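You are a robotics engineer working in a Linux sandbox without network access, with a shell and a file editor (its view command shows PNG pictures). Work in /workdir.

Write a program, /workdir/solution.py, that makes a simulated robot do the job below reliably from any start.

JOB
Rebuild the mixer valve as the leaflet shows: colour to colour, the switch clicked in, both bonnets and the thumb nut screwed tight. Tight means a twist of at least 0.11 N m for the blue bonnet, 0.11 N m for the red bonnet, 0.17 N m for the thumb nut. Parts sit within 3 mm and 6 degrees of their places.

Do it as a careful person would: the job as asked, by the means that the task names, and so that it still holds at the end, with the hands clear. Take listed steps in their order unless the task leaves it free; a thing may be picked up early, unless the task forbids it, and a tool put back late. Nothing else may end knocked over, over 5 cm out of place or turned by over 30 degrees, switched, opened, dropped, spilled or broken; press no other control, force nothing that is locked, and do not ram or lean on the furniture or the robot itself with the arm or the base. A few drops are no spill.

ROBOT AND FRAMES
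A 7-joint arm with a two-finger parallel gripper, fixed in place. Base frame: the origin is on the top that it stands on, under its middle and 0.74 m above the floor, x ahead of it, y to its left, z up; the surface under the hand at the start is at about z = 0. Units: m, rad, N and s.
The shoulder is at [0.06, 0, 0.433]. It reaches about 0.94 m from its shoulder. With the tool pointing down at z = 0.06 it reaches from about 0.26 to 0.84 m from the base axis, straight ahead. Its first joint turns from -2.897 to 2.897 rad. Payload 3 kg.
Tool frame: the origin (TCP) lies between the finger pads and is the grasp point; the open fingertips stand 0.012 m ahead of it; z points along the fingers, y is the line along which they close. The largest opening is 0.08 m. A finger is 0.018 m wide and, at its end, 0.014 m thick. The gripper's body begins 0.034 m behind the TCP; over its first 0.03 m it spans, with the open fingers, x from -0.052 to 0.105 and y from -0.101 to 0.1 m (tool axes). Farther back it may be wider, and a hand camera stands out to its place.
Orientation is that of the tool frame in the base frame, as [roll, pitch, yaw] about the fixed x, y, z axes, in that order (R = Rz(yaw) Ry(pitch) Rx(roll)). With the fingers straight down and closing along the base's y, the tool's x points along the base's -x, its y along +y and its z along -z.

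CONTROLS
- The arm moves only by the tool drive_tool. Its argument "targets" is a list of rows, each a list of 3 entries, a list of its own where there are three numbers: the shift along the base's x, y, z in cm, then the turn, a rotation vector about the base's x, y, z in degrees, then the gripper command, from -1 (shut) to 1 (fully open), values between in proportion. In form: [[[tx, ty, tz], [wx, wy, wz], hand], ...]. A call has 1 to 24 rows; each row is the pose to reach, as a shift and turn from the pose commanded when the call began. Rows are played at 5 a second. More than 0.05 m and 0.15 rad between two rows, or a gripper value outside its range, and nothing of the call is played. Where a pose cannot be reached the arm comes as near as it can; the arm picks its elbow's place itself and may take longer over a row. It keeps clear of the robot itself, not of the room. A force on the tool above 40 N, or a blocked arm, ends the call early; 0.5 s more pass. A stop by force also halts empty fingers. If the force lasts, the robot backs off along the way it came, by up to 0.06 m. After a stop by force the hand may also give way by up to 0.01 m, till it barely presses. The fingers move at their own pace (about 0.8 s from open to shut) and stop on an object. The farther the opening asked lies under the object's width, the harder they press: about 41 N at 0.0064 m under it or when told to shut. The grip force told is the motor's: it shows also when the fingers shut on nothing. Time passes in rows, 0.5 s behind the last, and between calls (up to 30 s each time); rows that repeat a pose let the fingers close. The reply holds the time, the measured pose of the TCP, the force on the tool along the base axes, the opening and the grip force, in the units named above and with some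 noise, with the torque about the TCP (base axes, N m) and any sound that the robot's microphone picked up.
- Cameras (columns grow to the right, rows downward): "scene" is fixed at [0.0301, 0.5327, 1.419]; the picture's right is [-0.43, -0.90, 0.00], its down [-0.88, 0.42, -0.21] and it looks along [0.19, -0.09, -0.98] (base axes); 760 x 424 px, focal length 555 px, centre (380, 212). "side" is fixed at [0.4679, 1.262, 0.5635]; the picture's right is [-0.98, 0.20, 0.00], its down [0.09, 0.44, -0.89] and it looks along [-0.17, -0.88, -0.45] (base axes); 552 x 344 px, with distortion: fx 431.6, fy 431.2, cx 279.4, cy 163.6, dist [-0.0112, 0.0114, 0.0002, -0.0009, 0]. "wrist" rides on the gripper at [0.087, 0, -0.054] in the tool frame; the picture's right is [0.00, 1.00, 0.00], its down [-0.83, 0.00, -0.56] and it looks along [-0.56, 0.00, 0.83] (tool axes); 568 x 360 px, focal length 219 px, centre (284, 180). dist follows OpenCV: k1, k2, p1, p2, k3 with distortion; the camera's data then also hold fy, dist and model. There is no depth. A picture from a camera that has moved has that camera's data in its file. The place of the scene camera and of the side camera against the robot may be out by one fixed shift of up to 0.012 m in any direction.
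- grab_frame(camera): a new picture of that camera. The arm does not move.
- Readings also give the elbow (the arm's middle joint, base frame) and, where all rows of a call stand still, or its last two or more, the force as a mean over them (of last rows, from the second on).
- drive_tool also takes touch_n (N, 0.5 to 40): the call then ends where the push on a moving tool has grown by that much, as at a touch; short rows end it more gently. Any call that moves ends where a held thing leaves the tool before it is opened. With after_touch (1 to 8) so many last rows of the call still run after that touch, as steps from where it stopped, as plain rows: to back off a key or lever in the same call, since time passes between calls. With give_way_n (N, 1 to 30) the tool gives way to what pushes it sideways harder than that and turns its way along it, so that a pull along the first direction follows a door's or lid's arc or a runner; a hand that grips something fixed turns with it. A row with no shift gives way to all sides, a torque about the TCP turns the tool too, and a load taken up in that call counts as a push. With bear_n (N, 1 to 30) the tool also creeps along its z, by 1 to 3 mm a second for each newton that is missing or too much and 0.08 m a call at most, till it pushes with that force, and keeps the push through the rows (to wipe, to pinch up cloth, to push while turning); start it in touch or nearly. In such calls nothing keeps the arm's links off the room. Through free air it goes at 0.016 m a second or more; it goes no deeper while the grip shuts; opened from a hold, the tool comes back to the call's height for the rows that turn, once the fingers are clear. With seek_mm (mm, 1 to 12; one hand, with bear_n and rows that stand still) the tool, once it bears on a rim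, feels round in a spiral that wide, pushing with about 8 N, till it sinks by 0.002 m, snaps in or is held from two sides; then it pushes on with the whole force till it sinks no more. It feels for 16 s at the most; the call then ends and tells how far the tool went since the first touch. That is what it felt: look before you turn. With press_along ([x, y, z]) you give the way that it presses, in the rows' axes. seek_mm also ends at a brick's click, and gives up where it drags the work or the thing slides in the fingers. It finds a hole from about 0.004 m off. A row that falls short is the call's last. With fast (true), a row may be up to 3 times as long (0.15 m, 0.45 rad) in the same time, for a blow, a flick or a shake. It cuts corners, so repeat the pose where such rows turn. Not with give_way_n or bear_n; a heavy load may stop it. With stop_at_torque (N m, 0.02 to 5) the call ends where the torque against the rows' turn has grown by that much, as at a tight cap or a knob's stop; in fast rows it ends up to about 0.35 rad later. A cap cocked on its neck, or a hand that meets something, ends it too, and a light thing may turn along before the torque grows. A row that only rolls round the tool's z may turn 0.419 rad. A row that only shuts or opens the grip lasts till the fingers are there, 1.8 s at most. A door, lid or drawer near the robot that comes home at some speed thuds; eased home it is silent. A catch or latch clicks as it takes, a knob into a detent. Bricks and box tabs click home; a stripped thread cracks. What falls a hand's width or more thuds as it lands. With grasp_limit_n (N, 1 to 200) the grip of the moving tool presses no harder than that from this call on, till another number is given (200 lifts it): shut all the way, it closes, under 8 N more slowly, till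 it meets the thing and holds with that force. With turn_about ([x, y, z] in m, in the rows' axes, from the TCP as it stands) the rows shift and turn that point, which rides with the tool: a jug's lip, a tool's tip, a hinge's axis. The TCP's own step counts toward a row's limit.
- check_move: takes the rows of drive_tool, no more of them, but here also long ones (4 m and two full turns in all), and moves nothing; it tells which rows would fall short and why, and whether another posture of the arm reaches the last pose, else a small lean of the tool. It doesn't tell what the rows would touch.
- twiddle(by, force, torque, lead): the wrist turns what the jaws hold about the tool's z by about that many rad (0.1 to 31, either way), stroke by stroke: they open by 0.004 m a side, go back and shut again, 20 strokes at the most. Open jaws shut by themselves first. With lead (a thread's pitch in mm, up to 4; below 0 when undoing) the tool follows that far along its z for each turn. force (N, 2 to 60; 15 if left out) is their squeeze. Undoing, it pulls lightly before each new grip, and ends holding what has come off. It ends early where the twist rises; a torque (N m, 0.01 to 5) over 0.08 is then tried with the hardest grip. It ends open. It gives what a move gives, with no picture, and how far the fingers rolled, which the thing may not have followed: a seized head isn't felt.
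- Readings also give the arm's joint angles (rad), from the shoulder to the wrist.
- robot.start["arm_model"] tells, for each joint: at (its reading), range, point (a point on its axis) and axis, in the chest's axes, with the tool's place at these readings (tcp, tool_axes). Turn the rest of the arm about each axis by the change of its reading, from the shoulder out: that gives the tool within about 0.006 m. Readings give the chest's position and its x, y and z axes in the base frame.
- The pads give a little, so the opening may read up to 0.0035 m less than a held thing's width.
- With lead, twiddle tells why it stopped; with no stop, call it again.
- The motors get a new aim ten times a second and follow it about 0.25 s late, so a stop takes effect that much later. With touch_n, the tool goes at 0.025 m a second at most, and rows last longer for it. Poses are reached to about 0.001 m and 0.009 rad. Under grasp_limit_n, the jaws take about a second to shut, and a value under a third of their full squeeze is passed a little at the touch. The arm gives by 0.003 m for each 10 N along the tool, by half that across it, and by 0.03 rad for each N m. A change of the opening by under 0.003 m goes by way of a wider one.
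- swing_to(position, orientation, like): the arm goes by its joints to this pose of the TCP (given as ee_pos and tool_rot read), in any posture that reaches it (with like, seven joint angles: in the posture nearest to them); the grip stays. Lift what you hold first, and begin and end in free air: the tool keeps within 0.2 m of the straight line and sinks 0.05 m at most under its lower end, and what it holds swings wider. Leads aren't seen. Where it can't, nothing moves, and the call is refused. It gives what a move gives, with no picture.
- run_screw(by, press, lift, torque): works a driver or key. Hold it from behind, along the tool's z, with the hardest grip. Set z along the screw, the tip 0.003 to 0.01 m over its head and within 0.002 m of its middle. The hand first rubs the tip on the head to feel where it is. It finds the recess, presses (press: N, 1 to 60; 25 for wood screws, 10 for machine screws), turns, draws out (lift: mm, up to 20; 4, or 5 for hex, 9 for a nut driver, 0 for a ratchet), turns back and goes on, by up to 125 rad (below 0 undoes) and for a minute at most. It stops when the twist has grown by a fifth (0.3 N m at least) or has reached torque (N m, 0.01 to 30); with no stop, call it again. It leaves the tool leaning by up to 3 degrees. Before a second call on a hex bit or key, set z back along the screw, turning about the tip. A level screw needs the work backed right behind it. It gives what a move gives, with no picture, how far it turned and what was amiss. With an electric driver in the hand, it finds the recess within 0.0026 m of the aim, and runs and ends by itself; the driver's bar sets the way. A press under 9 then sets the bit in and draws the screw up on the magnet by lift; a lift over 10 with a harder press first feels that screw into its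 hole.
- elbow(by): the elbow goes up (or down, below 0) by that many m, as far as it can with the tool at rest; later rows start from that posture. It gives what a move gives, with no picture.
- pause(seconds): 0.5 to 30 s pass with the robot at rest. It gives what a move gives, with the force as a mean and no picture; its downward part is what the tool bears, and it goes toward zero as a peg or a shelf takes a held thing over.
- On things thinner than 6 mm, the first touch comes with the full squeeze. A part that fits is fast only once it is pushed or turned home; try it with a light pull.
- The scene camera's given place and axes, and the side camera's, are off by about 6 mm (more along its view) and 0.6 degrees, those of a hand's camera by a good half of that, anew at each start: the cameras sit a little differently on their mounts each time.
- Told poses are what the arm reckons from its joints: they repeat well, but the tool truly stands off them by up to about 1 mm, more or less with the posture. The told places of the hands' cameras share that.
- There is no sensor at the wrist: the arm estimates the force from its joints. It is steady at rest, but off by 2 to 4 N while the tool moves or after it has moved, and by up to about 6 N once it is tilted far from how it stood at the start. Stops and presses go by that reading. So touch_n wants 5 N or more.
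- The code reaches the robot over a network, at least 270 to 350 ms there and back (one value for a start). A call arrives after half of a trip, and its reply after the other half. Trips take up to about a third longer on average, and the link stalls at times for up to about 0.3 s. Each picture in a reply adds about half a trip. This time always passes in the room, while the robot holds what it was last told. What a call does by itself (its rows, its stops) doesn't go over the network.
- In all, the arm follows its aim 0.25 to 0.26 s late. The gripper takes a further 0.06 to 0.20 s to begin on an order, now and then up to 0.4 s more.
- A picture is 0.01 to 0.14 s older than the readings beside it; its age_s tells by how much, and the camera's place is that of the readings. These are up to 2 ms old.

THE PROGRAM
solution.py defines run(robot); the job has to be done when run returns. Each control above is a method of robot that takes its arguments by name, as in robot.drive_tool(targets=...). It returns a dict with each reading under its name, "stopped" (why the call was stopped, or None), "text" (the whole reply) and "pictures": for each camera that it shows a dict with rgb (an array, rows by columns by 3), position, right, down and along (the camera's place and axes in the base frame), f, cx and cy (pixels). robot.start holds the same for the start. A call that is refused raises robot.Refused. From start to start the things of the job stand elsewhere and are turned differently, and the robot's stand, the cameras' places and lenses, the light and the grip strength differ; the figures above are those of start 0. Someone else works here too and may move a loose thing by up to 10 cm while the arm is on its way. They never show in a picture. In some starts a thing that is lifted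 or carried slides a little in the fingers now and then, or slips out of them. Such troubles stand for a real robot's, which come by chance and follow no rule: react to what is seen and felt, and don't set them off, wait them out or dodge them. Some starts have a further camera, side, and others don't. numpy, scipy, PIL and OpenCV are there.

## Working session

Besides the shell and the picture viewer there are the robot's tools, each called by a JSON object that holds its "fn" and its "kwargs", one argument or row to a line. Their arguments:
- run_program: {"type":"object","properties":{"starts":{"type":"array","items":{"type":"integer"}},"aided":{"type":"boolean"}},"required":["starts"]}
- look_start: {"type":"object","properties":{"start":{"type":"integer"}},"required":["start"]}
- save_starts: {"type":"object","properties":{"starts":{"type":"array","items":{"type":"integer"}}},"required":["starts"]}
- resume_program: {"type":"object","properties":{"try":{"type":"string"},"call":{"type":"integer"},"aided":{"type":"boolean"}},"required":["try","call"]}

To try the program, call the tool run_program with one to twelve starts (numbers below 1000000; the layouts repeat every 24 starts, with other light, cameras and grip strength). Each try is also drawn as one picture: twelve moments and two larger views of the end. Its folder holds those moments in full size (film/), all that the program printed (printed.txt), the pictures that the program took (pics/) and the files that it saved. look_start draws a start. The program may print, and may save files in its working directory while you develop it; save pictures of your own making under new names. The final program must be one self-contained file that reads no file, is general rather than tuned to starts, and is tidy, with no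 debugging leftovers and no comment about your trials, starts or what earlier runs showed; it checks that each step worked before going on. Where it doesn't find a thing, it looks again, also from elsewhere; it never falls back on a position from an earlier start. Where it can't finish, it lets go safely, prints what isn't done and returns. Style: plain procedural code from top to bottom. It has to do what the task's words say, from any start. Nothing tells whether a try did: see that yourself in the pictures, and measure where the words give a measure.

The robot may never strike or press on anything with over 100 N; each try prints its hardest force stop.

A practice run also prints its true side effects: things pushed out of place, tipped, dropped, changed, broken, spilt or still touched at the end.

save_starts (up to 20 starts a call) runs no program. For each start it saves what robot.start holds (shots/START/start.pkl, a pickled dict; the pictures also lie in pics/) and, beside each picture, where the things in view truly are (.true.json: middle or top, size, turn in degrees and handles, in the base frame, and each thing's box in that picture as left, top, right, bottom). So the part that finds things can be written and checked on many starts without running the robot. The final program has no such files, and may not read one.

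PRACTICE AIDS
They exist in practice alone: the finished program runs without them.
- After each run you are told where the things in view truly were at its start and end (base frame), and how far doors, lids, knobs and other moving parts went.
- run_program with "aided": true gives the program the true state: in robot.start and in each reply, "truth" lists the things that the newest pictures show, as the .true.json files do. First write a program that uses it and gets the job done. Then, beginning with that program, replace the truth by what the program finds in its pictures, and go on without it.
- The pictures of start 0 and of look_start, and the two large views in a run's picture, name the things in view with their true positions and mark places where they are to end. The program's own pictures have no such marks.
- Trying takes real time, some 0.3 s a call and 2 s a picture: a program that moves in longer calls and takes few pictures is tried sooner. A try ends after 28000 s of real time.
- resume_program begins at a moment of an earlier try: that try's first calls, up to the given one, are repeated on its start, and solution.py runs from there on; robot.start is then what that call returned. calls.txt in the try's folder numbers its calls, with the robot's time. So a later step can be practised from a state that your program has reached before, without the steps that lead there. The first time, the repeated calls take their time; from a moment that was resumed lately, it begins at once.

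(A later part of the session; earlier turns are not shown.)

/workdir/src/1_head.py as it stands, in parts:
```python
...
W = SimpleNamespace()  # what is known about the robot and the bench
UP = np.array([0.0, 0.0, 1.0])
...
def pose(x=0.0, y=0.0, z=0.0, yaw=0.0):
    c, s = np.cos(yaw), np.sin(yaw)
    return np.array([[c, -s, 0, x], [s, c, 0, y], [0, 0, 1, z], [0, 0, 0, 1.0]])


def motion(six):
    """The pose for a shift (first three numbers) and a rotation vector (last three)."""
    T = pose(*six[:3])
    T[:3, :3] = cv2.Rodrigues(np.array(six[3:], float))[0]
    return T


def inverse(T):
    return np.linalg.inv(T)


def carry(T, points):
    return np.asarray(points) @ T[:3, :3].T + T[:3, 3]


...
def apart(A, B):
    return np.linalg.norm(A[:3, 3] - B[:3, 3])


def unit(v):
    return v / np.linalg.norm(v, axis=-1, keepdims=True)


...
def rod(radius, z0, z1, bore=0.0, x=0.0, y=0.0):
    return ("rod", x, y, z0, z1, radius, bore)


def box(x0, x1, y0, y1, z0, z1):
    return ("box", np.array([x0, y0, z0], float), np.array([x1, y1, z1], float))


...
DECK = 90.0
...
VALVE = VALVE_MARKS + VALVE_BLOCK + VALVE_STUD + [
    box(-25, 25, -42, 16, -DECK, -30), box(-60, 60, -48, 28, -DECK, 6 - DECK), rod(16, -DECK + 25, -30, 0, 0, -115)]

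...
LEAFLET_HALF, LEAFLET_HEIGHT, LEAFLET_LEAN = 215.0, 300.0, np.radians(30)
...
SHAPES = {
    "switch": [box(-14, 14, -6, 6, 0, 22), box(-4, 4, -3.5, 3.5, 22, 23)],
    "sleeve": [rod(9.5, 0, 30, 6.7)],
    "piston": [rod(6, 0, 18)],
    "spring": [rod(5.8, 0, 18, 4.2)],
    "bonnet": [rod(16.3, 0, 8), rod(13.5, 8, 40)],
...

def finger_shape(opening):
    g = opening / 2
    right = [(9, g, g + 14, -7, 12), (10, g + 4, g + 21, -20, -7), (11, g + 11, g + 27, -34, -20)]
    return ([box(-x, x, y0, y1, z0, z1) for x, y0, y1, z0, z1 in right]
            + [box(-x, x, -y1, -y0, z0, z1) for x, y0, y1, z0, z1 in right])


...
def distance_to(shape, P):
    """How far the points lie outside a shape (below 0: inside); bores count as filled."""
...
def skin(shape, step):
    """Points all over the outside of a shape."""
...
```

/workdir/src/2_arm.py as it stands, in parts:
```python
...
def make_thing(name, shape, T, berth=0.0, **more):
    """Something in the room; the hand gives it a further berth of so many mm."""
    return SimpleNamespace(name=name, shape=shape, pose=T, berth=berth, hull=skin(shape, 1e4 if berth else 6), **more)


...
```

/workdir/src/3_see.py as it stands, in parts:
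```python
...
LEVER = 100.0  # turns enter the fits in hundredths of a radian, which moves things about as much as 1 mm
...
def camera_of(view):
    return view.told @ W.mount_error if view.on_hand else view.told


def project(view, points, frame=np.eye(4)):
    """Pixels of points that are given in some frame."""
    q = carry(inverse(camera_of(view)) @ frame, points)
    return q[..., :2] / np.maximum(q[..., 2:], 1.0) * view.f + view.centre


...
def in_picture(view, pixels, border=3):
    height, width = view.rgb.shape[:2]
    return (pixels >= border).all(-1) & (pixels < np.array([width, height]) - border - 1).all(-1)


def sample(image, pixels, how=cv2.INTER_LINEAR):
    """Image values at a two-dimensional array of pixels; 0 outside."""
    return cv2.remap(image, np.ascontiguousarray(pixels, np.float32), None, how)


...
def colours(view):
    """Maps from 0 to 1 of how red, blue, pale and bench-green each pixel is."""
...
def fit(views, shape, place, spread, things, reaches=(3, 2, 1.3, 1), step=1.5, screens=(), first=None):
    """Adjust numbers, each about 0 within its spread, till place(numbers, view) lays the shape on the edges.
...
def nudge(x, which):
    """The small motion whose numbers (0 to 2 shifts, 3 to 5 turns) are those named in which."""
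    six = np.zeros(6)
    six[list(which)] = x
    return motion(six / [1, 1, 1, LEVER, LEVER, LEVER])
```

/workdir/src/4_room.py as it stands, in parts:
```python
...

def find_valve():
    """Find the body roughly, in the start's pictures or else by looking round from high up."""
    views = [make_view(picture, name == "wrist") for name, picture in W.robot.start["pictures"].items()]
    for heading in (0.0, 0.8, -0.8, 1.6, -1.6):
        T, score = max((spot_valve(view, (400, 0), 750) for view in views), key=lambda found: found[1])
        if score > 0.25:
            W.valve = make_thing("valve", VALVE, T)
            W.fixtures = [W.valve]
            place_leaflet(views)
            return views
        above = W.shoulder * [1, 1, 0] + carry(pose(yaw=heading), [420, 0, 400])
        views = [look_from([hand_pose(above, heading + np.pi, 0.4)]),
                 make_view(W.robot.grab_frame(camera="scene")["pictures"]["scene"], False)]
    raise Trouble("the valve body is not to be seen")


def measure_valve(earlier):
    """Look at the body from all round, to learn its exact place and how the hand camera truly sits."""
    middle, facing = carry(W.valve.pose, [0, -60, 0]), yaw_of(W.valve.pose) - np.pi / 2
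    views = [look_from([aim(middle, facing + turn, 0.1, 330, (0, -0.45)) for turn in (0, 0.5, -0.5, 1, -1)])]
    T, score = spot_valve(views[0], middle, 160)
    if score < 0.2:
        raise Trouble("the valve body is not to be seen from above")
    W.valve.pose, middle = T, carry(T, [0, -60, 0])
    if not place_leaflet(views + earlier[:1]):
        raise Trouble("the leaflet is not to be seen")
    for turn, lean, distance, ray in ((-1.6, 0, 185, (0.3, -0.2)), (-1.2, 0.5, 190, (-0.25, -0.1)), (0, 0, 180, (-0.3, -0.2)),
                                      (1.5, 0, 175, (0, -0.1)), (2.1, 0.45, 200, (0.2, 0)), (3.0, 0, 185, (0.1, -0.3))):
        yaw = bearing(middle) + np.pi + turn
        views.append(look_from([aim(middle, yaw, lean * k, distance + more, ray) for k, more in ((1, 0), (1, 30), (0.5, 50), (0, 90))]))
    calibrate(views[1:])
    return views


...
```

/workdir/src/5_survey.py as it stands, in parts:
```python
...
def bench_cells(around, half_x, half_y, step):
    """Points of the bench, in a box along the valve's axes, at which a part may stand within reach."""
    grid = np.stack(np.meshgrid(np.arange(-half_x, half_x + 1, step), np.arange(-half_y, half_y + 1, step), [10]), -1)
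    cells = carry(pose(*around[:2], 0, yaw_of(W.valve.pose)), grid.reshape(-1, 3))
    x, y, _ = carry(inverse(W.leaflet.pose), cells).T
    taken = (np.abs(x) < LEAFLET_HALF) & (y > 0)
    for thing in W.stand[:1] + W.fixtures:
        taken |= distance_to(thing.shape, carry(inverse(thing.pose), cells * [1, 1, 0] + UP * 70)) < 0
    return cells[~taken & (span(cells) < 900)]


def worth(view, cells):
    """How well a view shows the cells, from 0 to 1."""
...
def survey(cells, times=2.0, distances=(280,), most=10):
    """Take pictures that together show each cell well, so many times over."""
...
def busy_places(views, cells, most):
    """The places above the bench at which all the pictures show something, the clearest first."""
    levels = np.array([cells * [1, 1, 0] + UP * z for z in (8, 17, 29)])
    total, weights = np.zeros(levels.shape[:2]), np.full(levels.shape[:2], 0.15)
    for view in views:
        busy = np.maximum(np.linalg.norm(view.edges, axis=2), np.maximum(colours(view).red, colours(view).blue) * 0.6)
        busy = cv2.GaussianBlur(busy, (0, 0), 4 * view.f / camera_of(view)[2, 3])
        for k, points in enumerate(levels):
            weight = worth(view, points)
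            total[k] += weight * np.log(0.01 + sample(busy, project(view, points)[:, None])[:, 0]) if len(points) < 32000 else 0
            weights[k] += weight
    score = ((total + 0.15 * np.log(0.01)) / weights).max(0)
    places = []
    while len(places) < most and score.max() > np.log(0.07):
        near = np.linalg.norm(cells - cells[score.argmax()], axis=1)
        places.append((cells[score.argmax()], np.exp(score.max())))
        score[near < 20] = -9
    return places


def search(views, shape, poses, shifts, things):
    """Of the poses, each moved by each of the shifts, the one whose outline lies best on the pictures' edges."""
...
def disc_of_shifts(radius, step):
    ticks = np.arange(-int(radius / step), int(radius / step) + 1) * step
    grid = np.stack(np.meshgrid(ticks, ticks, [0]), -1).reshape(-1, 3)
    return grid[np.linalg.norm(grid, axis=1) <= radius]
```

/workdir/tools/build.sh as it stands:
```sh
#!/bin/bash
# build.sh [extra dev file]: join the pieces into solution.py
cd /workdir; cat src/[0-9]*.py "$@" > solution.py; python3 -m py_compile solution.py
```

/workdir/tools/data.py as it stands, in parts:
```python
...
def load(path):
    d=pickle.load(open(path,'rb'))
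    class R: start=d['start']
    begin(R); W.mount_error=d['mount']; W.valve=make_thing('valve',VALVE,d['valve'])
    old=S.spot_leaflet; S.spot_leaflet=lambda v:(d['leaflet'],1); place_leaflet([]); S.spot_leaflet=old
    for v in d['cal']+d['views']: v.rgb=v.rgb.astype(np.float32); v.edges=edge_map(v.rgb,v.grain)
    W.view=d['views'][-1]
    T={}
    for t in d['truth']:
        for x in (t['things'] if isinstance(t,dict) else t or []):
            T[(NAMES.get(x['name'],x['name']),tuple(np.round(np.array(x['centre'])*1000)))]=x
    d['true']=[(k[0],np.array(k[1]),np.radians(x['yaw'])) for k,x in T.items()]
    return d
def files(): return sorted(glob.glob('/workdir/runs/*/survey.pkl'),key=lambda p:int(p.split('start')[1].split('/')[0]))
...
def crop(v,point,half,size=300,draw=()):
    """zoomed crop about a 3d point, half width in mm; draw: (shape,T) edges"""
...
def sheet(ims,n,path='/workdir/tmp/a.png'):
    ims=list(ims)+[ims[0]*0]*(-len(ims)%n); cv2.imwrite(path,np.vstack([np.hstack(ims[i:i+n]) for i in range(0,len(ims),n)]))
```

View /workdir/tmp/a.png

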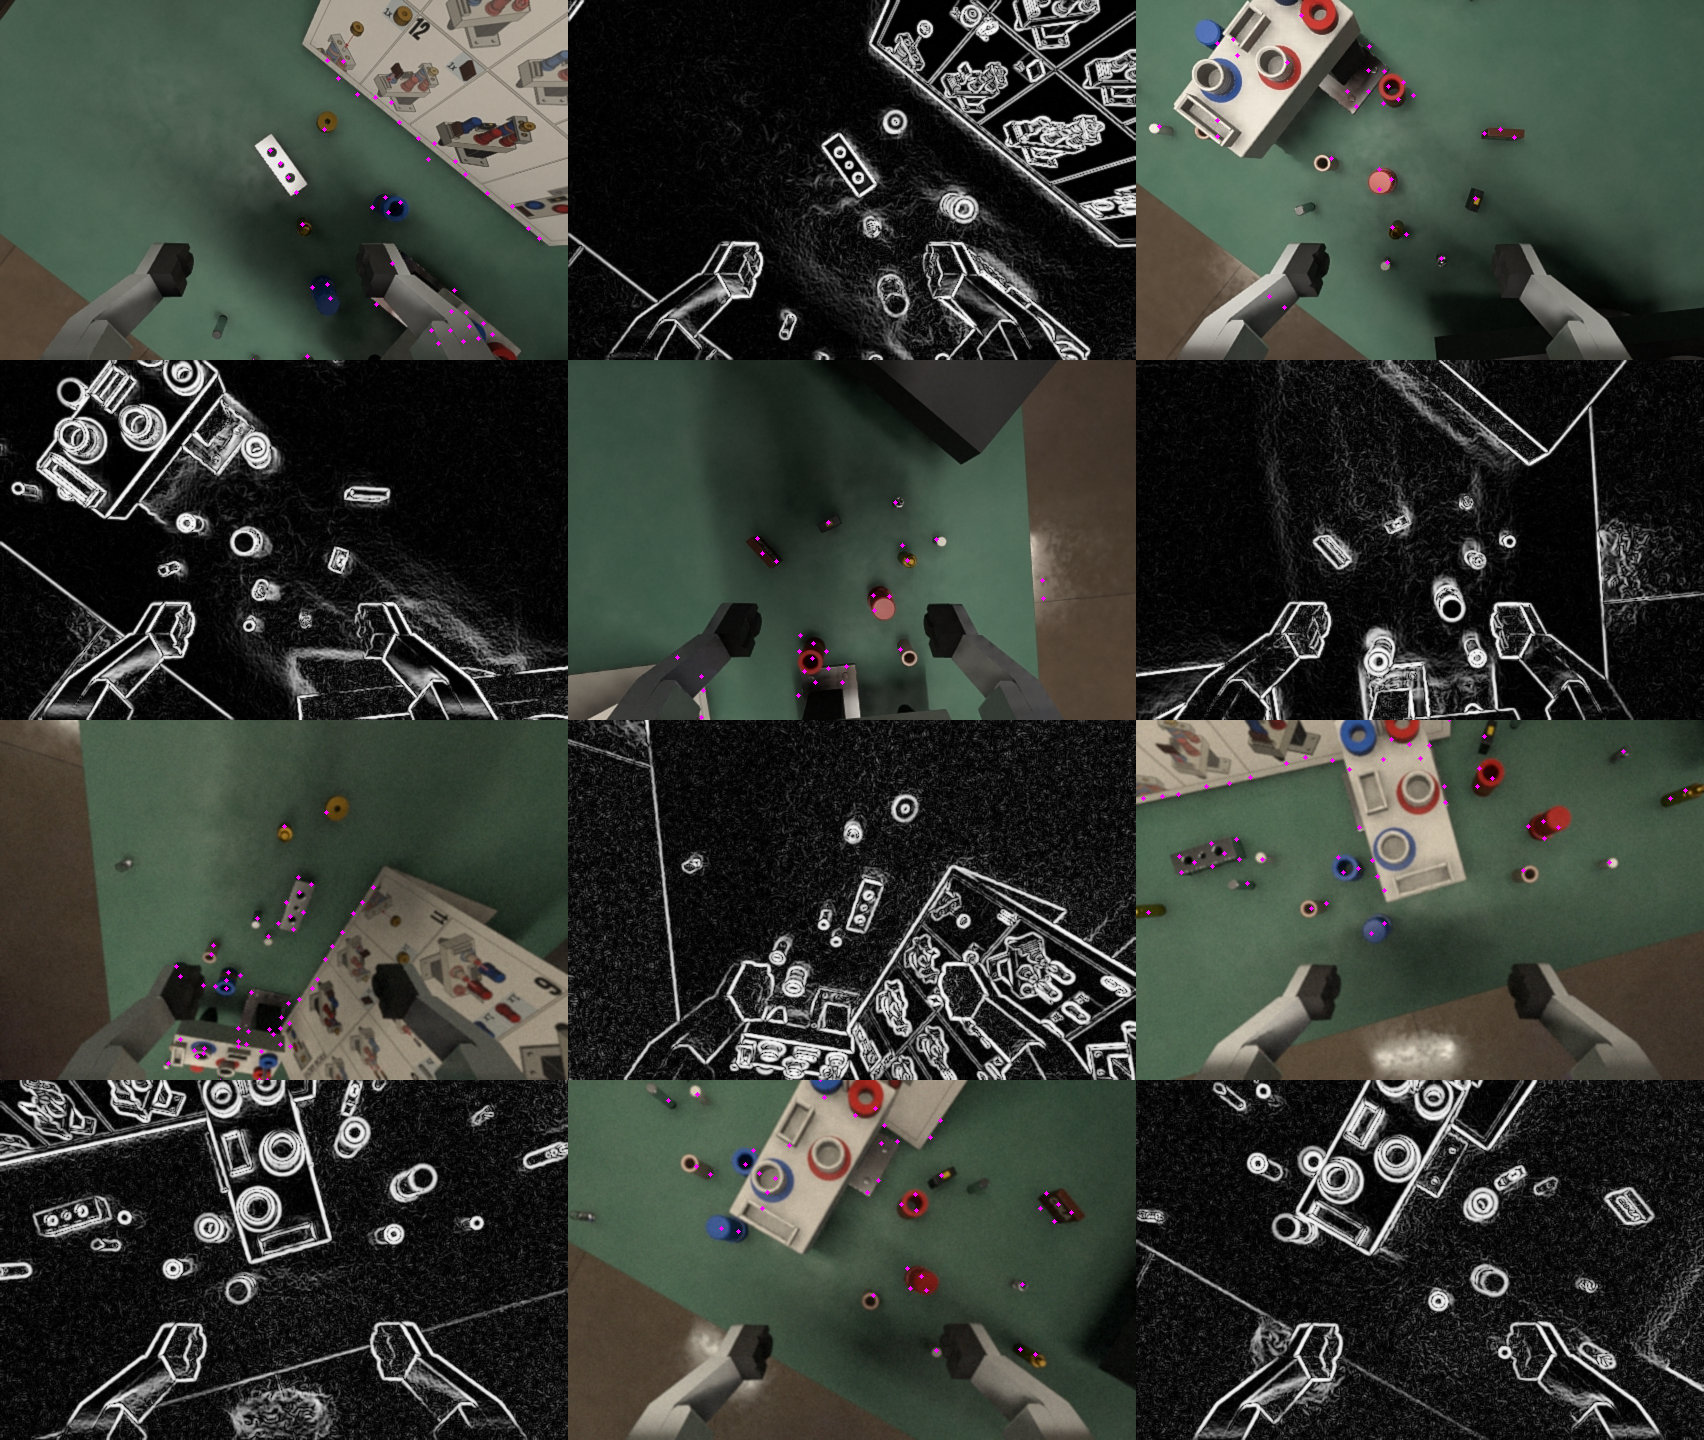

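```bash
cd /workdir; cat > tmp/t8.py <<'E'
import sys; sys.path.insert(0,'/workdir/tools')
from data import *
ims=[]
for s in (42,40,36):
    d=load(f'runs/009_start{s}/survey.pkl'); V=d['views']+d['cal']
    c=carry(W.valve.pose,[0,-30,-60])
    V.sort(key=lambda v:unit(camera_of(v)[:3,3]-c)[2]+(not in_picture(v,project(v,c),40))+(project(v,c)[1]>230)*.3)
    for v in V[:3]: ims.append(crop(v,c,110,600,[(VALVE,W.valve.pose)]))
sheet(ims,3)
E
python3 tmp/t8.py
```

```text
(no output)
```

View /workdir/tmp/a.png

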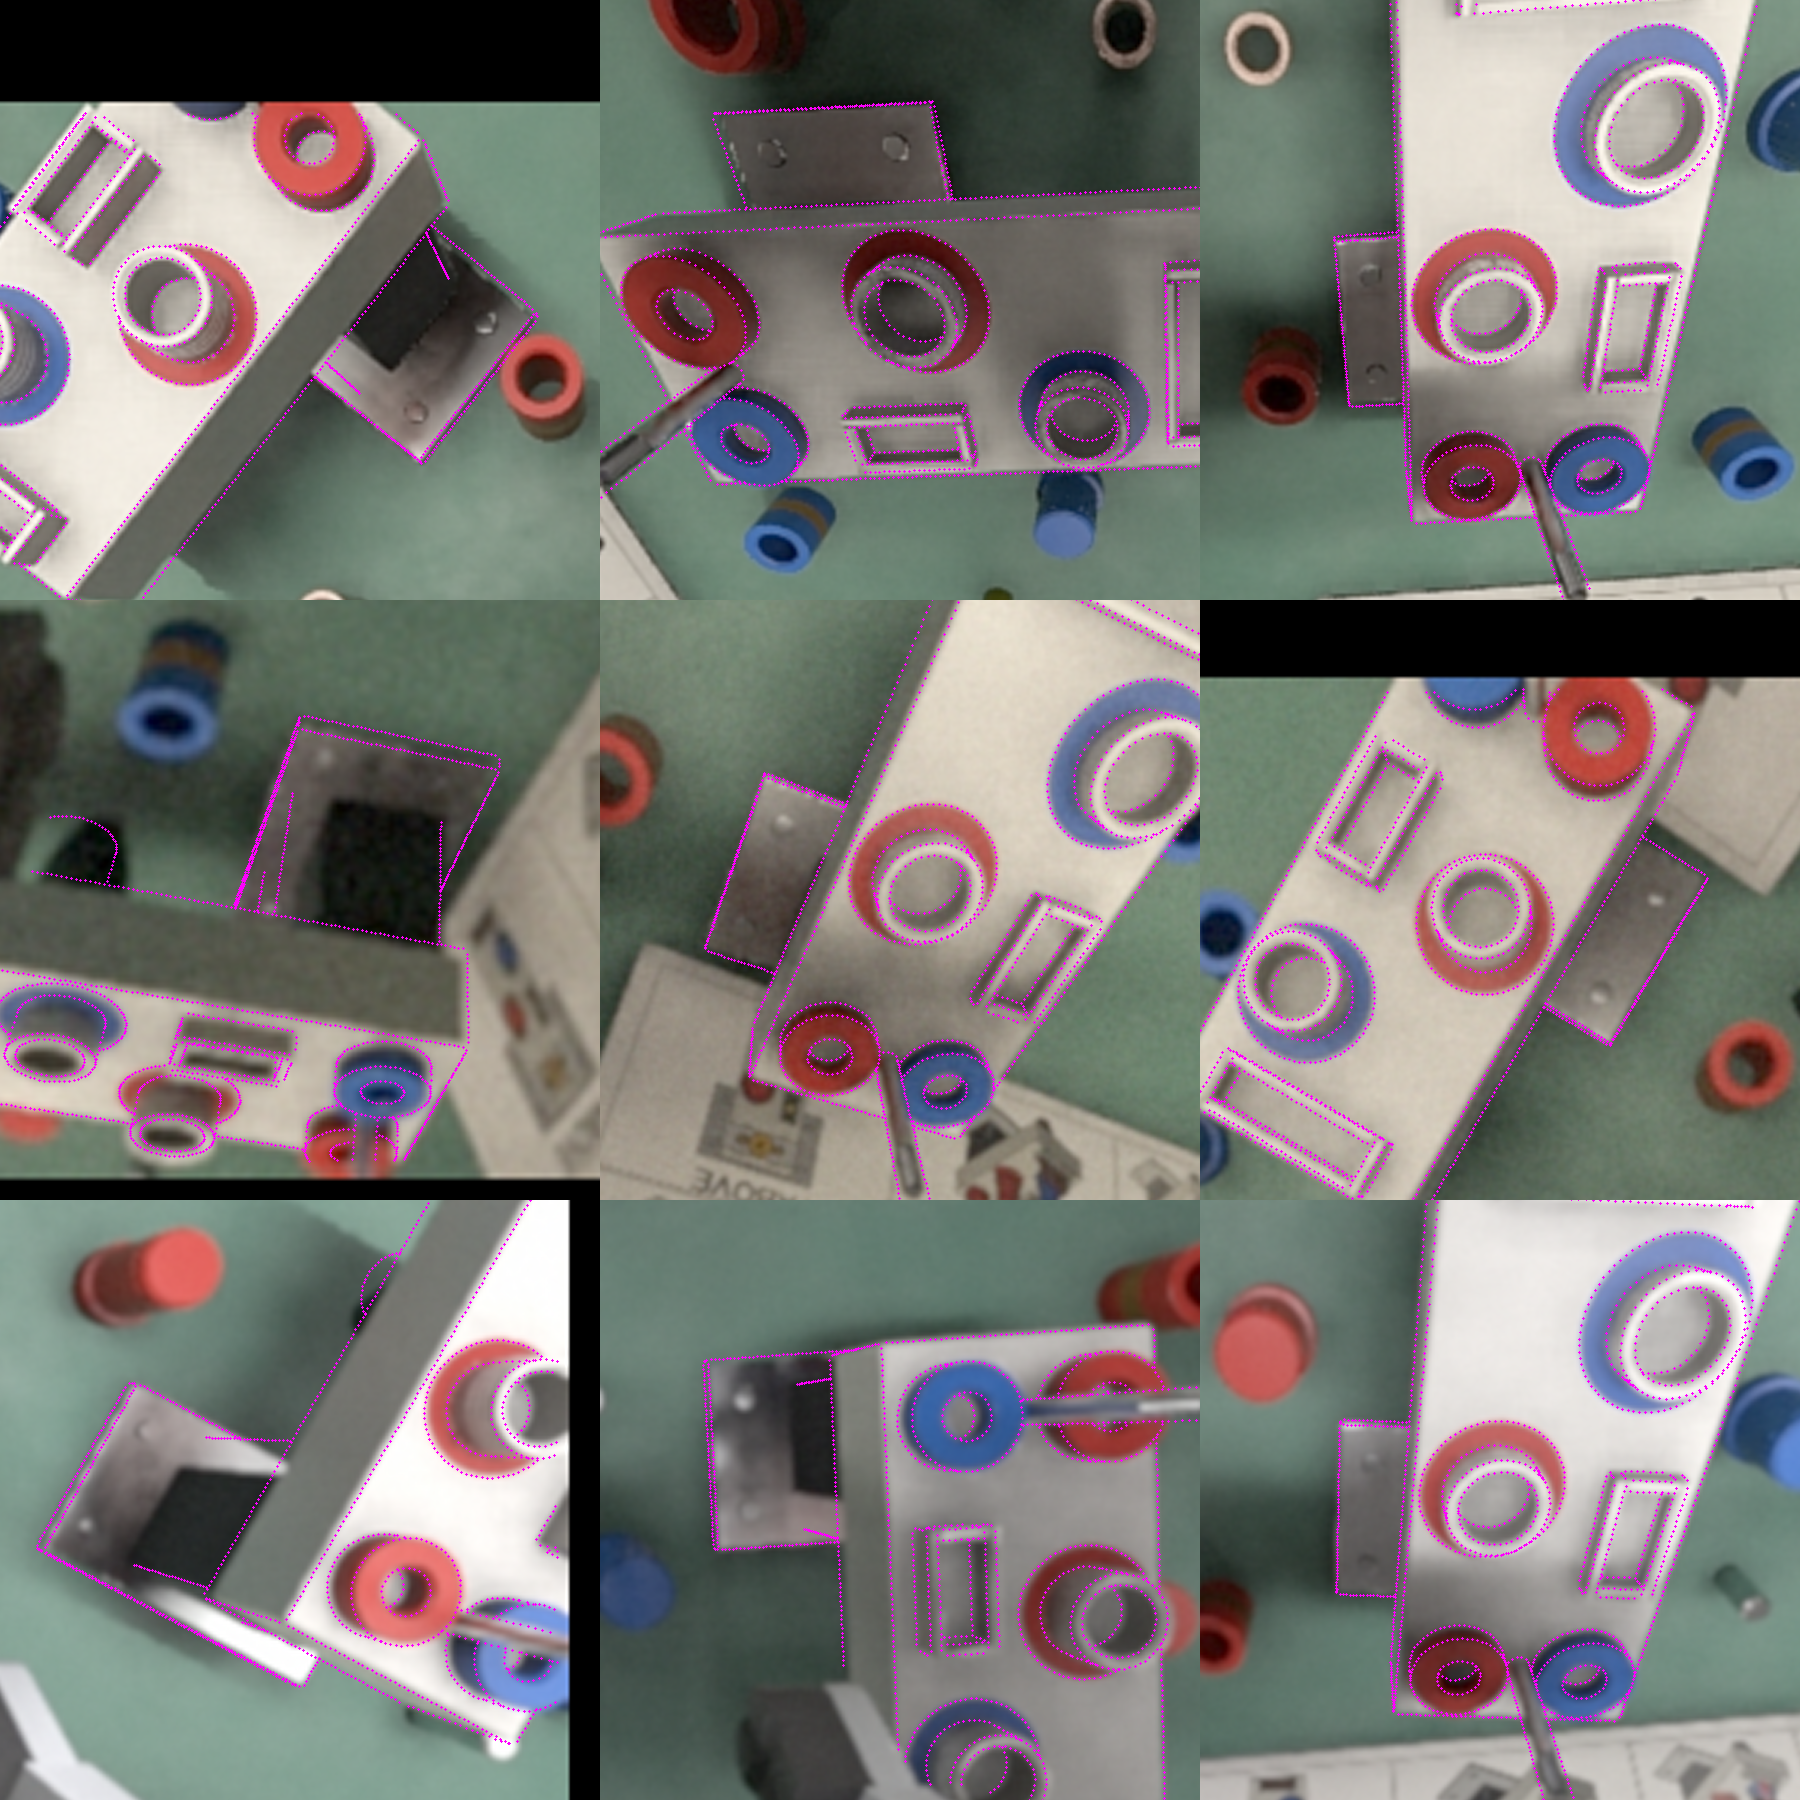

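```bash
cd /workdir; python3 - <<'E'
p='/workdir/src/1_head.py'; s=open(p).read()
s=s.replace('box(-25, 25, -42, 16, -DECK, -30), box(-60, 60, -48, 28, -DECK, 6 - DECK), rod(16, -DECK + 25, -30, 0, 0, -115)]','box(-30, 30, -30, 10, -DECK, -30), box(-60, 60, -48, 28, -DECK, 6 - DECK), rod(17, 25 - DECK, -30, 0, 0, -110)]')
open(p,'w').write(s)
p='/workdir/src/5_survey.py'; s=open(p).read()
s=s.replace('''    taken = (np.abs(x) < LEAFLET_HALF) & (y > 0)
    for thing in W.stand[:1] + W.fixtures:
        taken |= distance_to(thing.shape, carry(inverse(thing.pose), cells * [1, 1, 0] + UP * 70)) < 0
''','''    taken = (np.abs(x) < LEAFLET_HALF + 10) & (y > -14)
    for thing in W.stand[:1] + W.fixtures:
        taken |= distance_to(thing.shape, carry(inverse(thing.pose), cells)) < 7
''')
s=s.replace(''' if len(points) < 32000 else 0''','')
s=s.replace('np.log(0.07)','np.log(0.15)').replace("places.append((cells[score.argmax()], np.exp(score.max())))","places.append(cells[score.argmax()] * [1, 1, 0])")
s+='''def tint_of(views, shape, T):
    """How a shape's surface differs from the bench round it: logs of red, blue and brightness against green."""
    found = []
    for view in views:
        middle = carry(T, skin(shape, 1e4).mean(0))
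        outline = cv2.convexHull(project(view, skin(shape, 6), T).astype(np.float32))[:, 0]
        centre = outline.mean(0)
        inside = sample(view.rgb, centre + (outline - centre) * np.linspace(0.1, 0.8, 8)[:, None, None]).reshape(-1, 3)
        around = sample(view.rgb, centre + (outline - centre) * np.linspace(1.5, 2.2, 4)[:, None, None]).reshape(-1, 3)
        colour = np.log(inside.mean(0) + 4)
        found.append([colour[0] - colour[1] - view.bench[0], colour[2] - colour[1] - view.bench[1],
                      colour.mean() - np.log(np.median(around, 0) + 4).mean(),
                      np.linalg.norm(sample(view.edges, centre + (outline - centre) * np.linspace(0.1, 0.5, 4)[:, None, None]), axis=2).mean()])
    return np.mean(found, 0)


'''
open(p,'w').write(s)
p='/workdir/src/3_see.py'; s=open(p).read()
s=s.replace('''    return cv2.remap(image, np.ascontiguousarray(pixels, np.float32), None, how)''','''    pixels = np.ascontiguousarray(pixels, np.float32)
    return np.concatenate([cv2.remap(image, pixels[i:i + 30000], None, how) for i in range(0, len(pixels), 30000)])''')
open(p,'w').write(s)
E
tools/build.sh
cat > tmp/t9.py <<'E'
import sys; sys.path.insert(0,'/workdir/tools')
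from data import *
from collections import defaultdict
F=defaultdict(list); G=defaultdict(list)
for f in files():
    d=load(f); V=d['views']+d['cal'][:1]
    px=np.vstack([v.rgb[colours(v).green>.9] for v in V]); L=np.log(px+4); b=np.array([np.median(L[:,0]-L[:,1]),np.median(L[:,2]-L[:,1])])
    print(b.round(2),end='')
    for v in V: v.bench=b
    for n,c,yaw in d['true']:
        k=n.split()[-1]; w=np.array([worth(v,c[None])[0] for v in V]); vs=[V[i] for i in np.argsort(-w)[:4] if w[i]>.1]
        T=pose(c[0],c[1],0,yaw); x,m=fit(vs,SHAPES[k],lambda x,v:T@nudge(x,(0,1,2,5)),[3,3,.5,10],[],(2,1.3,1)); T=T@nudge(x,(0,1,2,5))
        sc,_=search(vs,SHAPES[k],[T],np.zeros((1,3)),[])
        F[n].append(np.r_[tint_of(vs,SHAPES[k],T),m,sc,len(vs),np.linalg.norm(x[:2])])
print()
for n,a in F.items():
    a=np.array(a); print('%-12s'%n,a.mean(0),a.std(0)[:6],a.min(0)[4:7],a.max(0)[7:])
E
python3 tmp/t9.py
```

```text
[-0.26 -0.15]Traceback (most recent call last):
  File "/workdir/tmp/t9.py", line 11, in <module>
    k=n.split()[-1]; w=np.array([worth(v,c[None])[0] for v in V]); vs=[V[i] for i in np.argsort(-w)[:4] if w[i]>.1]
                                 ~~~~~^^^^^^^^^^^
  File "/workdir/solution.py", line 729, in worth
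    value[value > 0] *= ~out_of_sight(view, cells[value > 0], W.stand + W.fixtures)
                         ~~~~~~~~~~~~^^^^^^^^^^^^^^^^^^^^^^^^^^^^^^^^^^^^^^^^^^^^^^
  File "/workdir/solution.py", line 474, in out_of_sight
    screens = [(thing.shape, thing.pose, 0.12) for thing in things if overlaps(thing, points, eye)]
                                                                      ~~~~~~~~^^^^^^^^^^^^^^^^^^^^
  File "/workdir/solution.py", line 486, in overlaps
    return bool((swept.max(0) > lo).all() and (swept.min(0) < hi).all())
                 ~~~~~~~~~^^^
    return umr_maximum(a, axis, None, out, keepdims, initial, where)
ValueError: zero-size array to reduction operation maximum which has no identity
```

```bash
cd /workdir; sed -i 's/    return bool((swept.max(0) > lo).all() and (swept.min(0) < hi).all())/    return bool((swept > lo).any(0).all() and (swept < hi).any(0).all())/' src/3_see.py; tools/build.sh; python3 tmp/t9.py
```

```text
[-0.26 -0.15][-0.22 -0.21][-0.23 -0.13][-0.18 -0.24][-0.22 -0.18][-0.21 -0.19][-0.25 -0.18][-0.29 -0.16][-0.2  -0.24][-0.21 -0.18][-0.23 -0.18][-0.22 -0.25][-0.27 -0.12][-0.29 -0.18][-0.27 -0.17][-0.27 -0.13][-0.23 -0.22][-0.16 -0.24][-0.26 -0.18][-0.24 -0.25][-0.32 -0.11][-0.17 -0.2 ][-0.24 -0.17][-0.25 -0.16]
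sleeve       [ 0.4   0.02 -0.13  0.6   0.74  0.67  3.67  1.03] [0.02 0.01 0.09 0.07 0.07 0.04] [0.54 0.53 1.  ] [2.03]
piston       [0.26 0.09 0.52 0.48 0.69 0.56 3.83 0.96] [0.01 0.01 0.09 0.07 0.06 0.04] [0.46 0.46 3.  ] [2.18]
spring       [0.23 0.11 0.05 0.5  0.66 0.31 3.69 0.8 ] [0.02 0.01 0.15 0.05 0.09 0.05] [0.49 0.21 2.  ] [2.05]
core         [0.14 0.08 0.03 0.41 0.67 0.54 3.83 0.97] [0.04 0.03 0.2  0.08 0.09 0.07] [0.44 0.32 2.  ] [2.34]
tube         [ 0.42 -0.84 -0.44  0.51  0.67  0.63  3.9   0.98] [0.03 0.1  0.19 0.07 0.06 0.05] [0.5 0.5 3. ] [1.88]
blue coil    [-0.11  0.61 -0.54  0.6   0.71  0.72  3.92  1.06] [0.07 0.07 0.11 0.05 0.06 0.05] [0.58 0.61 3.  ] [2.08]
red coil     [ 1.15 -0.02 -0.64  0.63  0.74  0.78  3.92  1.1 ] [0.14 0.03 0.11 0.04 0.05 0.04] [0.65 0.69 3.  ] [2.32]
yoke         [0.26 0.13 0.21 0.41 0.71 0.63 4.   1.12] [0.01 0.01 0.28 0.04 0.06 0.08] [0.55 0.43 4.  ] [2.51]
tile         [ 0.54 -0.08 -0.49  0.48  0.69  0.67  3.88  0.97] [0.05 0.04 0.09 0.06 0.11 0.08] [0.33 0.43 2.  ] [2.23]
blue bonnet  [-0.14  0.63 -0.19  0.28  0.61  0.65  3.83  0.79] [0.07 0.04 0.13 0.04 0.07 0.05] [0.46 0.57 2.  ] [1.48]
red bonnet   [ 1.24  0.03 -0.34  0.32  0.66  0.72  3.92  0.86] [0.09 0.02 0.12 0.05 0.07 0.04] [0.5  0.66 2.  ] [1.56]
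```

```bash
cd /workdir; python3 - <<'E'
p='/workdir/src/5_survey.py'; s=open(p).read()
s=s[:s.index('def tint_of')]
s+='''def tint_of(view, shape, T):
    """How a shape's surface differs from the bench: in red and in blue against green, and in brightness (logs)."""
    outline = cv2.convexHull(project(view, skin(shape, 6), T).astype(np.float32))[:, 0]
    inside, around = (outline.mean(0) + (outline - outline.mean(0)) * np.linspace(*scales, 6)[:, None, None]
                      for scales in ((0.1, 0.8), (1.5, 2.2)))
    inside, around = (sample(view.rgb, np.clip(pixels, 0, np.array(view.rgb.shape[1::-1]) - 1)).reshape(-1, 3) for pixels in (inside, around))
    colour, bench = np.log(inside.mean(0) + 4), np.log(np.median(around, 0) + 4)
    return np.r_[colour[[0, 2]] - colour[1] - W.bench_tint, (colour - bench).mean()]


def doubt(views, name, T):
    """How unlike the named part the pictures look at that pose; under SURE it is taken to be there."""
    _, tint, slack, outline = LOOKS[name]
    shape = shape_of(name)
    off = (np.mean([tint_of(view, shape, T) for view in views], 0) - tint) / slack
    edges, _ = search(views, shape, [T], np.zeros((1, 3)), W.fixtures)
    return off @ off + (max(outline - edges, 0) / 0.07) ** 2


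def settle(views, shape, T, reaches=(2.5, 1.5, 1), rise=0.6):
    """Fit a part that rests on the bench more exactly."""
    def place(x, view=None):
        return pose(*x[:3]) @ T @ motion(np.r_[0, 0, 0, T[2, :3] * x[3] / LEVER])

    x, match = fit(views, shape, place, [3, 3, rise, 10], W.fixtures, reaches)
    return place(x), match


def best_views(views, point, most=4):
    values = np.array([worth(view, (point * [1, 1, 0] + UP * 15)[None])[0] for view in views])
    return [views[k] for k in np.argsort(-values)[:most] if values[k] > 0.1]


def identify(views, place, names):
    """Guesses at what stands near a place: (doubt, name, pose), the likeliest first."""
    guesses = []
    for name in names:
        shape = shape_of(name)
        poses = [pose(*place, yaw) for yaw in (np.arange(0, 3.1, 0.26) if shape[0][0] == "box" else [0])]
        _, T = search(views[:3], shape, poses, disc_of_shifts(min(np.abs(skin(shape, 1e4)[:, :2]).max(), 20) + 6, 2), [])
        guesses.append((doubt(views, name, T), name, T))
    settled = [(name, settle(views, shape_of(name), T)[0]) for unlike, name, T in sorted(guesses, key=lambda g: g[0])[:3] if unlike < 4 * SURE]
    return sorted([(doubt(views, name, T), name, T) for name, T in settled], key=lambda g: g[0])


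def touches(thing, point, margin):
    return distance_to(thing.shape, carry(inverse(thing.pose), [point]))[0] < margin


def find_parts(views, cells, wanted):
    """Find as many as can be found of the wanted parts (a list of names), and add them to the loose ones."""
    guesses = []
    for place in busy_places(views, cells, 90):
        known = W.loose + [part for unlike, part in guesses if unlike < SURE / 3 and part.name not in ("core", "spring", "piston")]
        shown = best_views(views, place)
        if shown and not any(touches(part, place + UP * 13, 7) for part in known):
            guesses += [(unlike, make_thing(name, shape_of(name), T)) for unlike, name, T in identify(shown, place, set(wanted))]
    wanted = list(wanted)
    for unlike, part in sorted(guesses, key=lambda guess: (guess[0] - SURE) * len(guess[1].hull) ** 0.5):
        middle = carry(part.pose, part.hull.mean(0))
        if unlike < SURE and part.name in wanted and not any(touches(other, middle, 8) for other in W.loose):
            wanted.remove(part.name)
            part.unlike = unlike
            W.loose.append(part)
    W.guesses = guesses
    return wanted


'''
open(p,'w').write(s)
p='/workdir/src/1_head.py'; s=open(p).read()
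s=s.replace('''

def finger_shape''','''
# For each part: how many there are, its tint against the bench (red, blue, brightness), the slack of that tint,
# and how clearly its outline shows.
LOOKS = {
    "switch": (1, (0.28, -0.05, -0.7), (0.06, 0.1, 0.25), 0.6),
    "sleeve": (2, (0.40, 0.02, -0.13), (0.05, 0.04, 0.18), 0.62),
    "piston": (2, (0.26, 0.09, 0.52), (0.04, 0.04, 0.13), 0.52),
    "spring": (2, (0.23, 0.11, 0.05), (0.04, 0.04, 0.2), 0.31),
    "red bonnet": (1, (1.24, 0.03, -0.34), (0.2, 0.07, 0.25), 0.68),
    "blue bonnet": (1, (-0.14, 0.63, -0.19), (0.12, 0.12, 0.25), 0.62),
    "core": (2, (0.14, 0.08, 0.03), (0.06, 0.05, 0.3), 0.52),
    "tube": (2, (0.42, -0.84, -0.44), (0.08, 0.17, 0.3), 0.6),
    "red coil": (1, (1.15, -0.02, -0.64), (0.22, 0.07, 0.25), 0.74),
    "blue coil": (1, (-0.11, 0.61, -0.54), (0.12, 0.13, 0.25), 0.68),
    "yoke": (1, (0.26, 0.13, 0.21), (0.04, 0.04, 0.45), 0.6),
    "nut": (1, (0.5, -0.85, 0.1), (0.08, 0.2, 0.4), 0.62),
    "tile": (1, (0.54, -0.08, -0.49), (0.1, 0.08, 0.2), 0.62),
}
SURE = 22.0


def shape_of(name):
    return SHAPES[name.split()[-1]]


def finger_shape''',1)
open(p,'w').write(s)
p='/workdir/src/4_room.py'; s=open(p).read()
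s=s.replace('''    W.valve.pose, middle = T, carry(T, [0, -60, 0])
''','''    W.valve.pose, middle = T, carry(T, [0, -60, 0])
    W.bench_tint = bench_tint(views[0])
''')
s=s.replace('''def find_valve():''','''def bench_tint(view):
    logs = np.log(view.rgb[colours(view).green > 0.7] + 4)
    return np.median(logs[:, [0, 2]] - logs[:, 1:2], 0)


def find_valve():''')
open(p,'w').write(s)
p='/workdir/tools/data.py'; s=open(p).read()
s=s.replace("    W.view=d['views'][-1]\n","    W.view=d['views'][-1]; W.bench_tint=bench_tint(d['cal'][0])\n")
open(p,'w').write(s)
E
tools/build.sh
cat > tmp/t10.py <<'E'
import sys; sys.path.insert(0,'/workdir/tools')
from data import *
from collections import defaultdict
from multiprocessing import Pool
cv2.setNumThreads(1)
def one(f):
    d=load(f); V=d['views']+d['cal'][:1]; t=time.time()
    cells=bench_cells(carry(W.valve.pose,[0,-70,0]),420,260,4)
    left=find_parts(V,cells,[n for n in LOOKS for _ in range(LOOKS[n][0])])
    bad=[]
    for n,c,yaw in d['true']:
        p=min(W.loose,key=lambda p:np.linalg.norm(p.pose[:2,3]-c[:2]))
        if p.name!=n or np.linalg.norm(p.pose[:2,3]-c[:2])>3: bad.append((n,p.name,round(np.linalg.norm(p.pose[:2,3]-c[:2]))))
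    rival=sorted((round(u,1),g.name,min(W.loose,key=lambda p:apart(p.pose,g.pose)).name,round(min(apart(p.pose,g.pose) for p in W.loose))) for u,g in W.guesses if not any(p.name==g.name and apart(p.pose,g.pose)<8 for p in W.loose))[:2]
    w=max(W.loose,key=lambda p:p.unlike)
    print(f[-13:-11],'%.0fs'%(time.time()-t),left,bad,'worst %s %.1f'%(w.name,w.unlike),str(rival).replace('np.float64',''),flush=True)
    return [(p.name,p.pose,np.r_[np.mean([tint_of(v,p.shape,p.pose) for v in best_views(V,p.pose[:3,3])],0),search(best_views(V,p.pose[:3,3]),p.shape,[p.pose],np.zeros((1,3)),W.fixtures)[0]]) for p in W.loose]
if __name__=='__main__':
    R=Pool(2).map(one,files(),1); pickle.dump(dict(zip(files(),R)),open('tmp/found.pkl','wb'))
    for n in LOOKS:
        a=np.array([x[2] for r in R for x in r if x[0]==n]); print('%-12s'%n,len(a),a.mean(0),a.std(0))
E
OMP_NUM_THREADS=1 python3 tmp/t10.py
```

```text
25 27s [] [] worst blue bonnet 3.3 [((3.5), 'spring', 'piston', 0), ((6.0), 'blue bonnet', 'blue coil', 2)]
24 28s [] [] worst nut 5.6 [((3.6), 'spring', 'yoke', 20), ((5.1), 'blue bonnet', 'blue coil', 2)]
26 26s [] [] worst spring 3.8 [((6.3), 'spring', 'piston', 0), ((7.6), 'blue bonnet', 'blue coil', 1)]
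27 26s [] [] worst yoke 7.1 [((2.3), 'spring', 'yoke', 21), ((3.7), 'spring', 'yoke', 18)]
28 25s [] [('spring', 'core', 1), ('core', 'switch', 102)] worst spring 11.6 [((3.4), 'piston', 'core', 1), ((3.4), 'spring', 'core', 1)]
29 25s ['piston'] [('piston', 'spring', 1), ('spring', 'spring', 58)] worst spring 2.4 [((2.7), 'spring', 'spring', 57), ((4.3), 'blue bonnet', 'blue coil', 3)]
31 23s [] [('spring', 'tube', 77)] worst tube 2.9 [((2.5), 'spring', 'tube', 76), ((5.5), 'spring', 'spring', 19)]
30 26s [] [] worst tile 3.4 [((4.2), 'red bonnet', 'red coil', 1), ((4.5), 'blue bonnet', 'blue coil', 3)]
32 23s [] [] worst core 4.0 [((4.4), 'red bonnet', 'red coil', 1), ((4.4), 'yoke', 'blue coil', 143)]
33 20s [] [] worst switch 2.2 [((5.3), 'spring', 'piston', 0), ((5.3), 'spring', 'yoke', 20)]
34 23s [] [] worst switch 2.5 [((3.0), 'blue bonnet', 'blue coil', 1), ((5.0), 'spring', 'red bonnet', 73)]
35 27s [] [] worst tube 4.8 [((3.3), 'red bonnet', 'red coil', 1), ((3.4), 'spring', 'piston', 0)]
36 24s [] [] worst nut 1.1 [((5.1), 'spring', 'red coil', 84), ((5.6), 'piston', 'red coil', 107)]
37 25s [] [] worst nut 4.4 [((2.8), 'blue bonnet', 'blue coil', 2), ((2.9), 'spring', 'yoke', 20)]
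38 25s [] [] worst yoke 3.5 [((2.4), 'spring', 'yoke', 19), ((5.7), 'blue bonnet', 'blue coil', 1)]
39 24s [] [] worst spring 2.4 [((2.1), 'red bonnet', 'red coil', 1), ((4.4), 'spring', 'piston', 0)]
40 22s [] [] worst blue coil 6.5 [((7.0), 'spring', 'red coil', 91), ((7.2), 'spring', 'piston', 0)]
41 25s [] [] worst spring 2.3 [((4.3), 'blue bonnet', 'blue coil', 1), ((5.2), 'spring', 'piston', 0)]
42 26s [] [] worst core 4.2 [((3.9), 'spring', 'piston', 0), ((4.7), 'red bonnet', 'red coil', 1)]
43 23s [] [('spring', 'spring', 3)] worst piston 4.4 [((3.4), 'spring', 'yoke', 20), ((4.2), 'blue bonnet', 'blue coil', 2)]
44 27s [] [] worst nut 5.7 [((1.9), 'red bonnet', 'red coil', 1), ((3.1), 'spring', 'yoke', 20)]
45 25s [] [] worst nut 2.6 [((4.4), 'spring', 'piston', 0), ((4.8), 'spring', 'blue coil', 109)]
46 25s [] [] worst switch 2.4 [((3.3), 'spring', 'piston', 0), ((3.3), 'spring', 'yoke', 20)]
47 27s [] [] worst blue coil 2.1 [((3.9), 'spring', 'yoke', 20), ((5.8), 'spring', 'piston', 0)]
switch       24 [ 0.28 -0.11 -0.58  0.65] [0.03 0.05 0.13 0.05]
sleeve       48 [ 0.4   0.02 -0.13  0.67] [0.02 0.01 0.07 0.04]
piston       47 [0.26 0.09 0.52 0.56] [0.01 0.01 0.09 0.04]
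spring       48 [0.23 0.11 0.07 0.31] [0.02 0.01 0.15 0.06]
red bonnet   24 [ 1.24  0.03 -0.35  0.73] [0.09 0.02 0.11 0.03]
blue bonnet  24 [-0.14  0.64 -0.21  0.65] [0.07 0.04 0.14 0.05]
core         48 [0.14 0.08 0.03 0.54] [0.04 0.02 0.2  0.06]
tube         48 [ 0.42 -0.84 -0.44  0.63] [0.03 0.11 0.18 0.05]
red coil     24 [ 1.15 -0.01 -0.64  0.8 ] [0.14 0.03 0.1  0.02]
blue coil    24 [-0.11  0.61 -0.55  0.73] [0.07 0.07 0.11 0.04]
yoke         24 [0.26 0.13 0.18 0.63] [0.01 0.01 0.21 0.09]
nut          24 [ 0.48 -0.79 -0.19  0.73] [0.04 0.12 0.33 0.03]
tile         24 [ 0.53 -0.07 -0.49  0.66] [0.05 0.03 0.08 0.07]
```

```bash
cd /workdir; python3 - <<'E'
p='/workdir/src/5_survey.py'; s=open(p).read()
s=s.replace('''    """How a shape's surface differs from the bench: in red and in blue against green, and in brightness (logs)."""''','''    """A shape's red, blue, brightness and mottling against the bench's, and how unlike the bench its surroundings are."""''')
s=s.replace('''    return np.r_[colour[[0, 2]] - colour[1] - W.bench_tint, (colour - bench).mean()]''','''    return np.r_[colour[[0, 2]] - colour[1] - W.bench_tint, (colour - bench).mean(), np.log(inside.mean(1) + 10).std(),
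                 np.linalg.norm(bench[[0, 2]] - bench[1] - W.bench_tint)]''')
s=s.replace('''    off = (np.mean([tint_of(view, shape, T) for view in views], 0) - tint) / slack''','''    off = (np.mean([tint_of(view, shape, T) for view in views], 0)[:3] - tint) / slack''')
open(p,'w').write(s)
E
tools/build.sh
cat > tmp/t11.py <<'E'
import sys; sys.path.insert(0,'/workdir/tools')
from data import *
from collections import defaultdict
R=pickle.load(open('tmp/found.pkl','rb')); F=defaultdict(list); ims=[]
for f in files():
    d=load(f); V=d['views']+d['cal'][:1]
    items=[(n,pose(c[0],c[1],0,y)) for n,c,y in d['true']]+[(n,T) for n,T,_ in R[f] if n in('nut','switch')]
    for n,T in items:
        vs=best_views(V,T[:3,3]); T,_=settle(vs,shape_of(n),T)
        for h in [n]+{'piston':['spring','core'],'core':['spring','piston'],'spring':['piston','core'],'red coil':['red bonnet'],'red bonnet':['red coil']}.get(n,[]):
            Th=T if h==n else settle(vs,shape_of(h),search(vs,shape_of(h),[T],disc_of_shifts(10,2),[])[1])[0]
            F[n,h].append(np.r_[np.mean([tint_of(v,shape_of(h),Th) for v in vs],0),search(vs,shape_of(h),[Th],np.zeros((1,3)),W.fixtures)[0]])
        if f[-13:-11] in('28','29','31','43') and n in('spring','core'): ims+=[crop(v,T[:3,3]+UP*12,25,160,[(shape_of(n),T)][:i%2]) for i,v in enumerate((vs*4)[:4])]
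for k,a in F.items():
    a=np.array(a); print('%-12s%-12s'%k,a.mean(0),a.std(0),a.max(0)[4:5])
sheet(ims,8)
E
python3 tmp/t11.py
```

```text
sleeve      sleeve       [ 0.4   0.02 -0.13  0.5   0.03  0.67] [0.02 0.01 0.08 0.04 0.02 0.04] [0.12]
piston      piston       [0.26 0.09 0.52 0.39 0.03 0.56] [0.01 0.01 0.09 0.06 0.01 0.04] [0.06]
piston      spring       [0.26 0.09 0.53 0.39 0.03 0.55] [0.01 0.01 0.1  0.06 0.01 0.03] [0.06]
piston      core         [0.25 0.09 0.54 0.37 0.03 0.29] [0.02 0.01 0.07 0.04 0.01 0.05] [0.06]
spring      spring       [0.23 0.11 0.06 0.32 0.03 0.31] [0.02 0.01 0.16 0.06 0.02 0.05] [0.1]
spring      piston       [0.23 0.11 0.07 0.32 0.03 0.35] [0.02 0.01 0.16 0.06 0.02 0.05] [0.1]
spring      core         [0.19 0.09 0.05 0.3  0.03 0.23] [0.03 0.01 0.13 0.05 0.02 0.05] [0.11]
core        core         [0.14 0.08 0.02 0.37 0.03 0.54] [0.04 0.02 0.2  0.1  0.01 0.06] [0.07]
core        spring       [ 0.04  0.03 -0.21  0.26  0.03  0.32] [0.05 0.03 0.17 0.08 0.01 0.04] [0.07]
core        piston       [ 0.04  0.03 -0.21  0.27  0.03  0.4 ] [0.05 0.03 0.16 0.08 0.01 0.05] [0.08]
tube        tube         [ 0.42 -0.84 -0.44  0.34  0.03  0.63] [0.03 0.11 0.19 0.07 0.01 0.05] [0.05]
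blue coil   blue coil    [-0.11  0.61 -0.55  0.51  0.03  0.73] [0.07 0.07 0.11 0.05 0.03 0.04] [0.15]
red coil    red coil     [ 1.15 -0.01 -0.65  0.53  0.04  0.8 ] [0.14 0.03 0.09 0.07 0.03 0.03] [0.16]
red coil    red bonnet   [ 1.1  -0.02 -0.63  0.52  0.04  0.56] [0.12 0.04 0.1  0.07 0.03 0.05] [0.13]
yoke        yoke         [0.26 0.13 0.17 0.42 0.03 0.64] [0.01 0.01 0.21 0.09 0.01 0.09] [0.07]
tile        tile         [ 0.53 -0.08 -0.51  0.25  0.03  0.67] [0.06 0.04 0.1  0.04 0.02 0.08] [0.09]
blue bonnet blue bonnet  [-0.14  0.64 -0.21  0.35  0.03  0.66] [0.07 0.04 0.14 0.05 0.01 0.05] [0.05]
red bonnet  red bonnet   [ 1.24  0.03 -0.35  0.36  0.03  0.73] [0.09 0.02 0.11 0.05 0.01 0.03] [0.05]
red bonnet  red coil     [ 1.25  0.02 -0.34  0.34  0.03  0.51] [0.09 0.02 0.12 0.05 0.02 0.03] [0.09]
switch      switch       [ 0.29 -0.12 -0.58  0.42  0.03  0.65] [0.03 0.05 0.17 0.05 0.01 0.05] [0.05]
nut         nut          [ 0.48 -0.79 -0.19  0.39  0.03  0.74] [0.04 0.12 0.33 0.1  0.01 0.03] [0.05]
```

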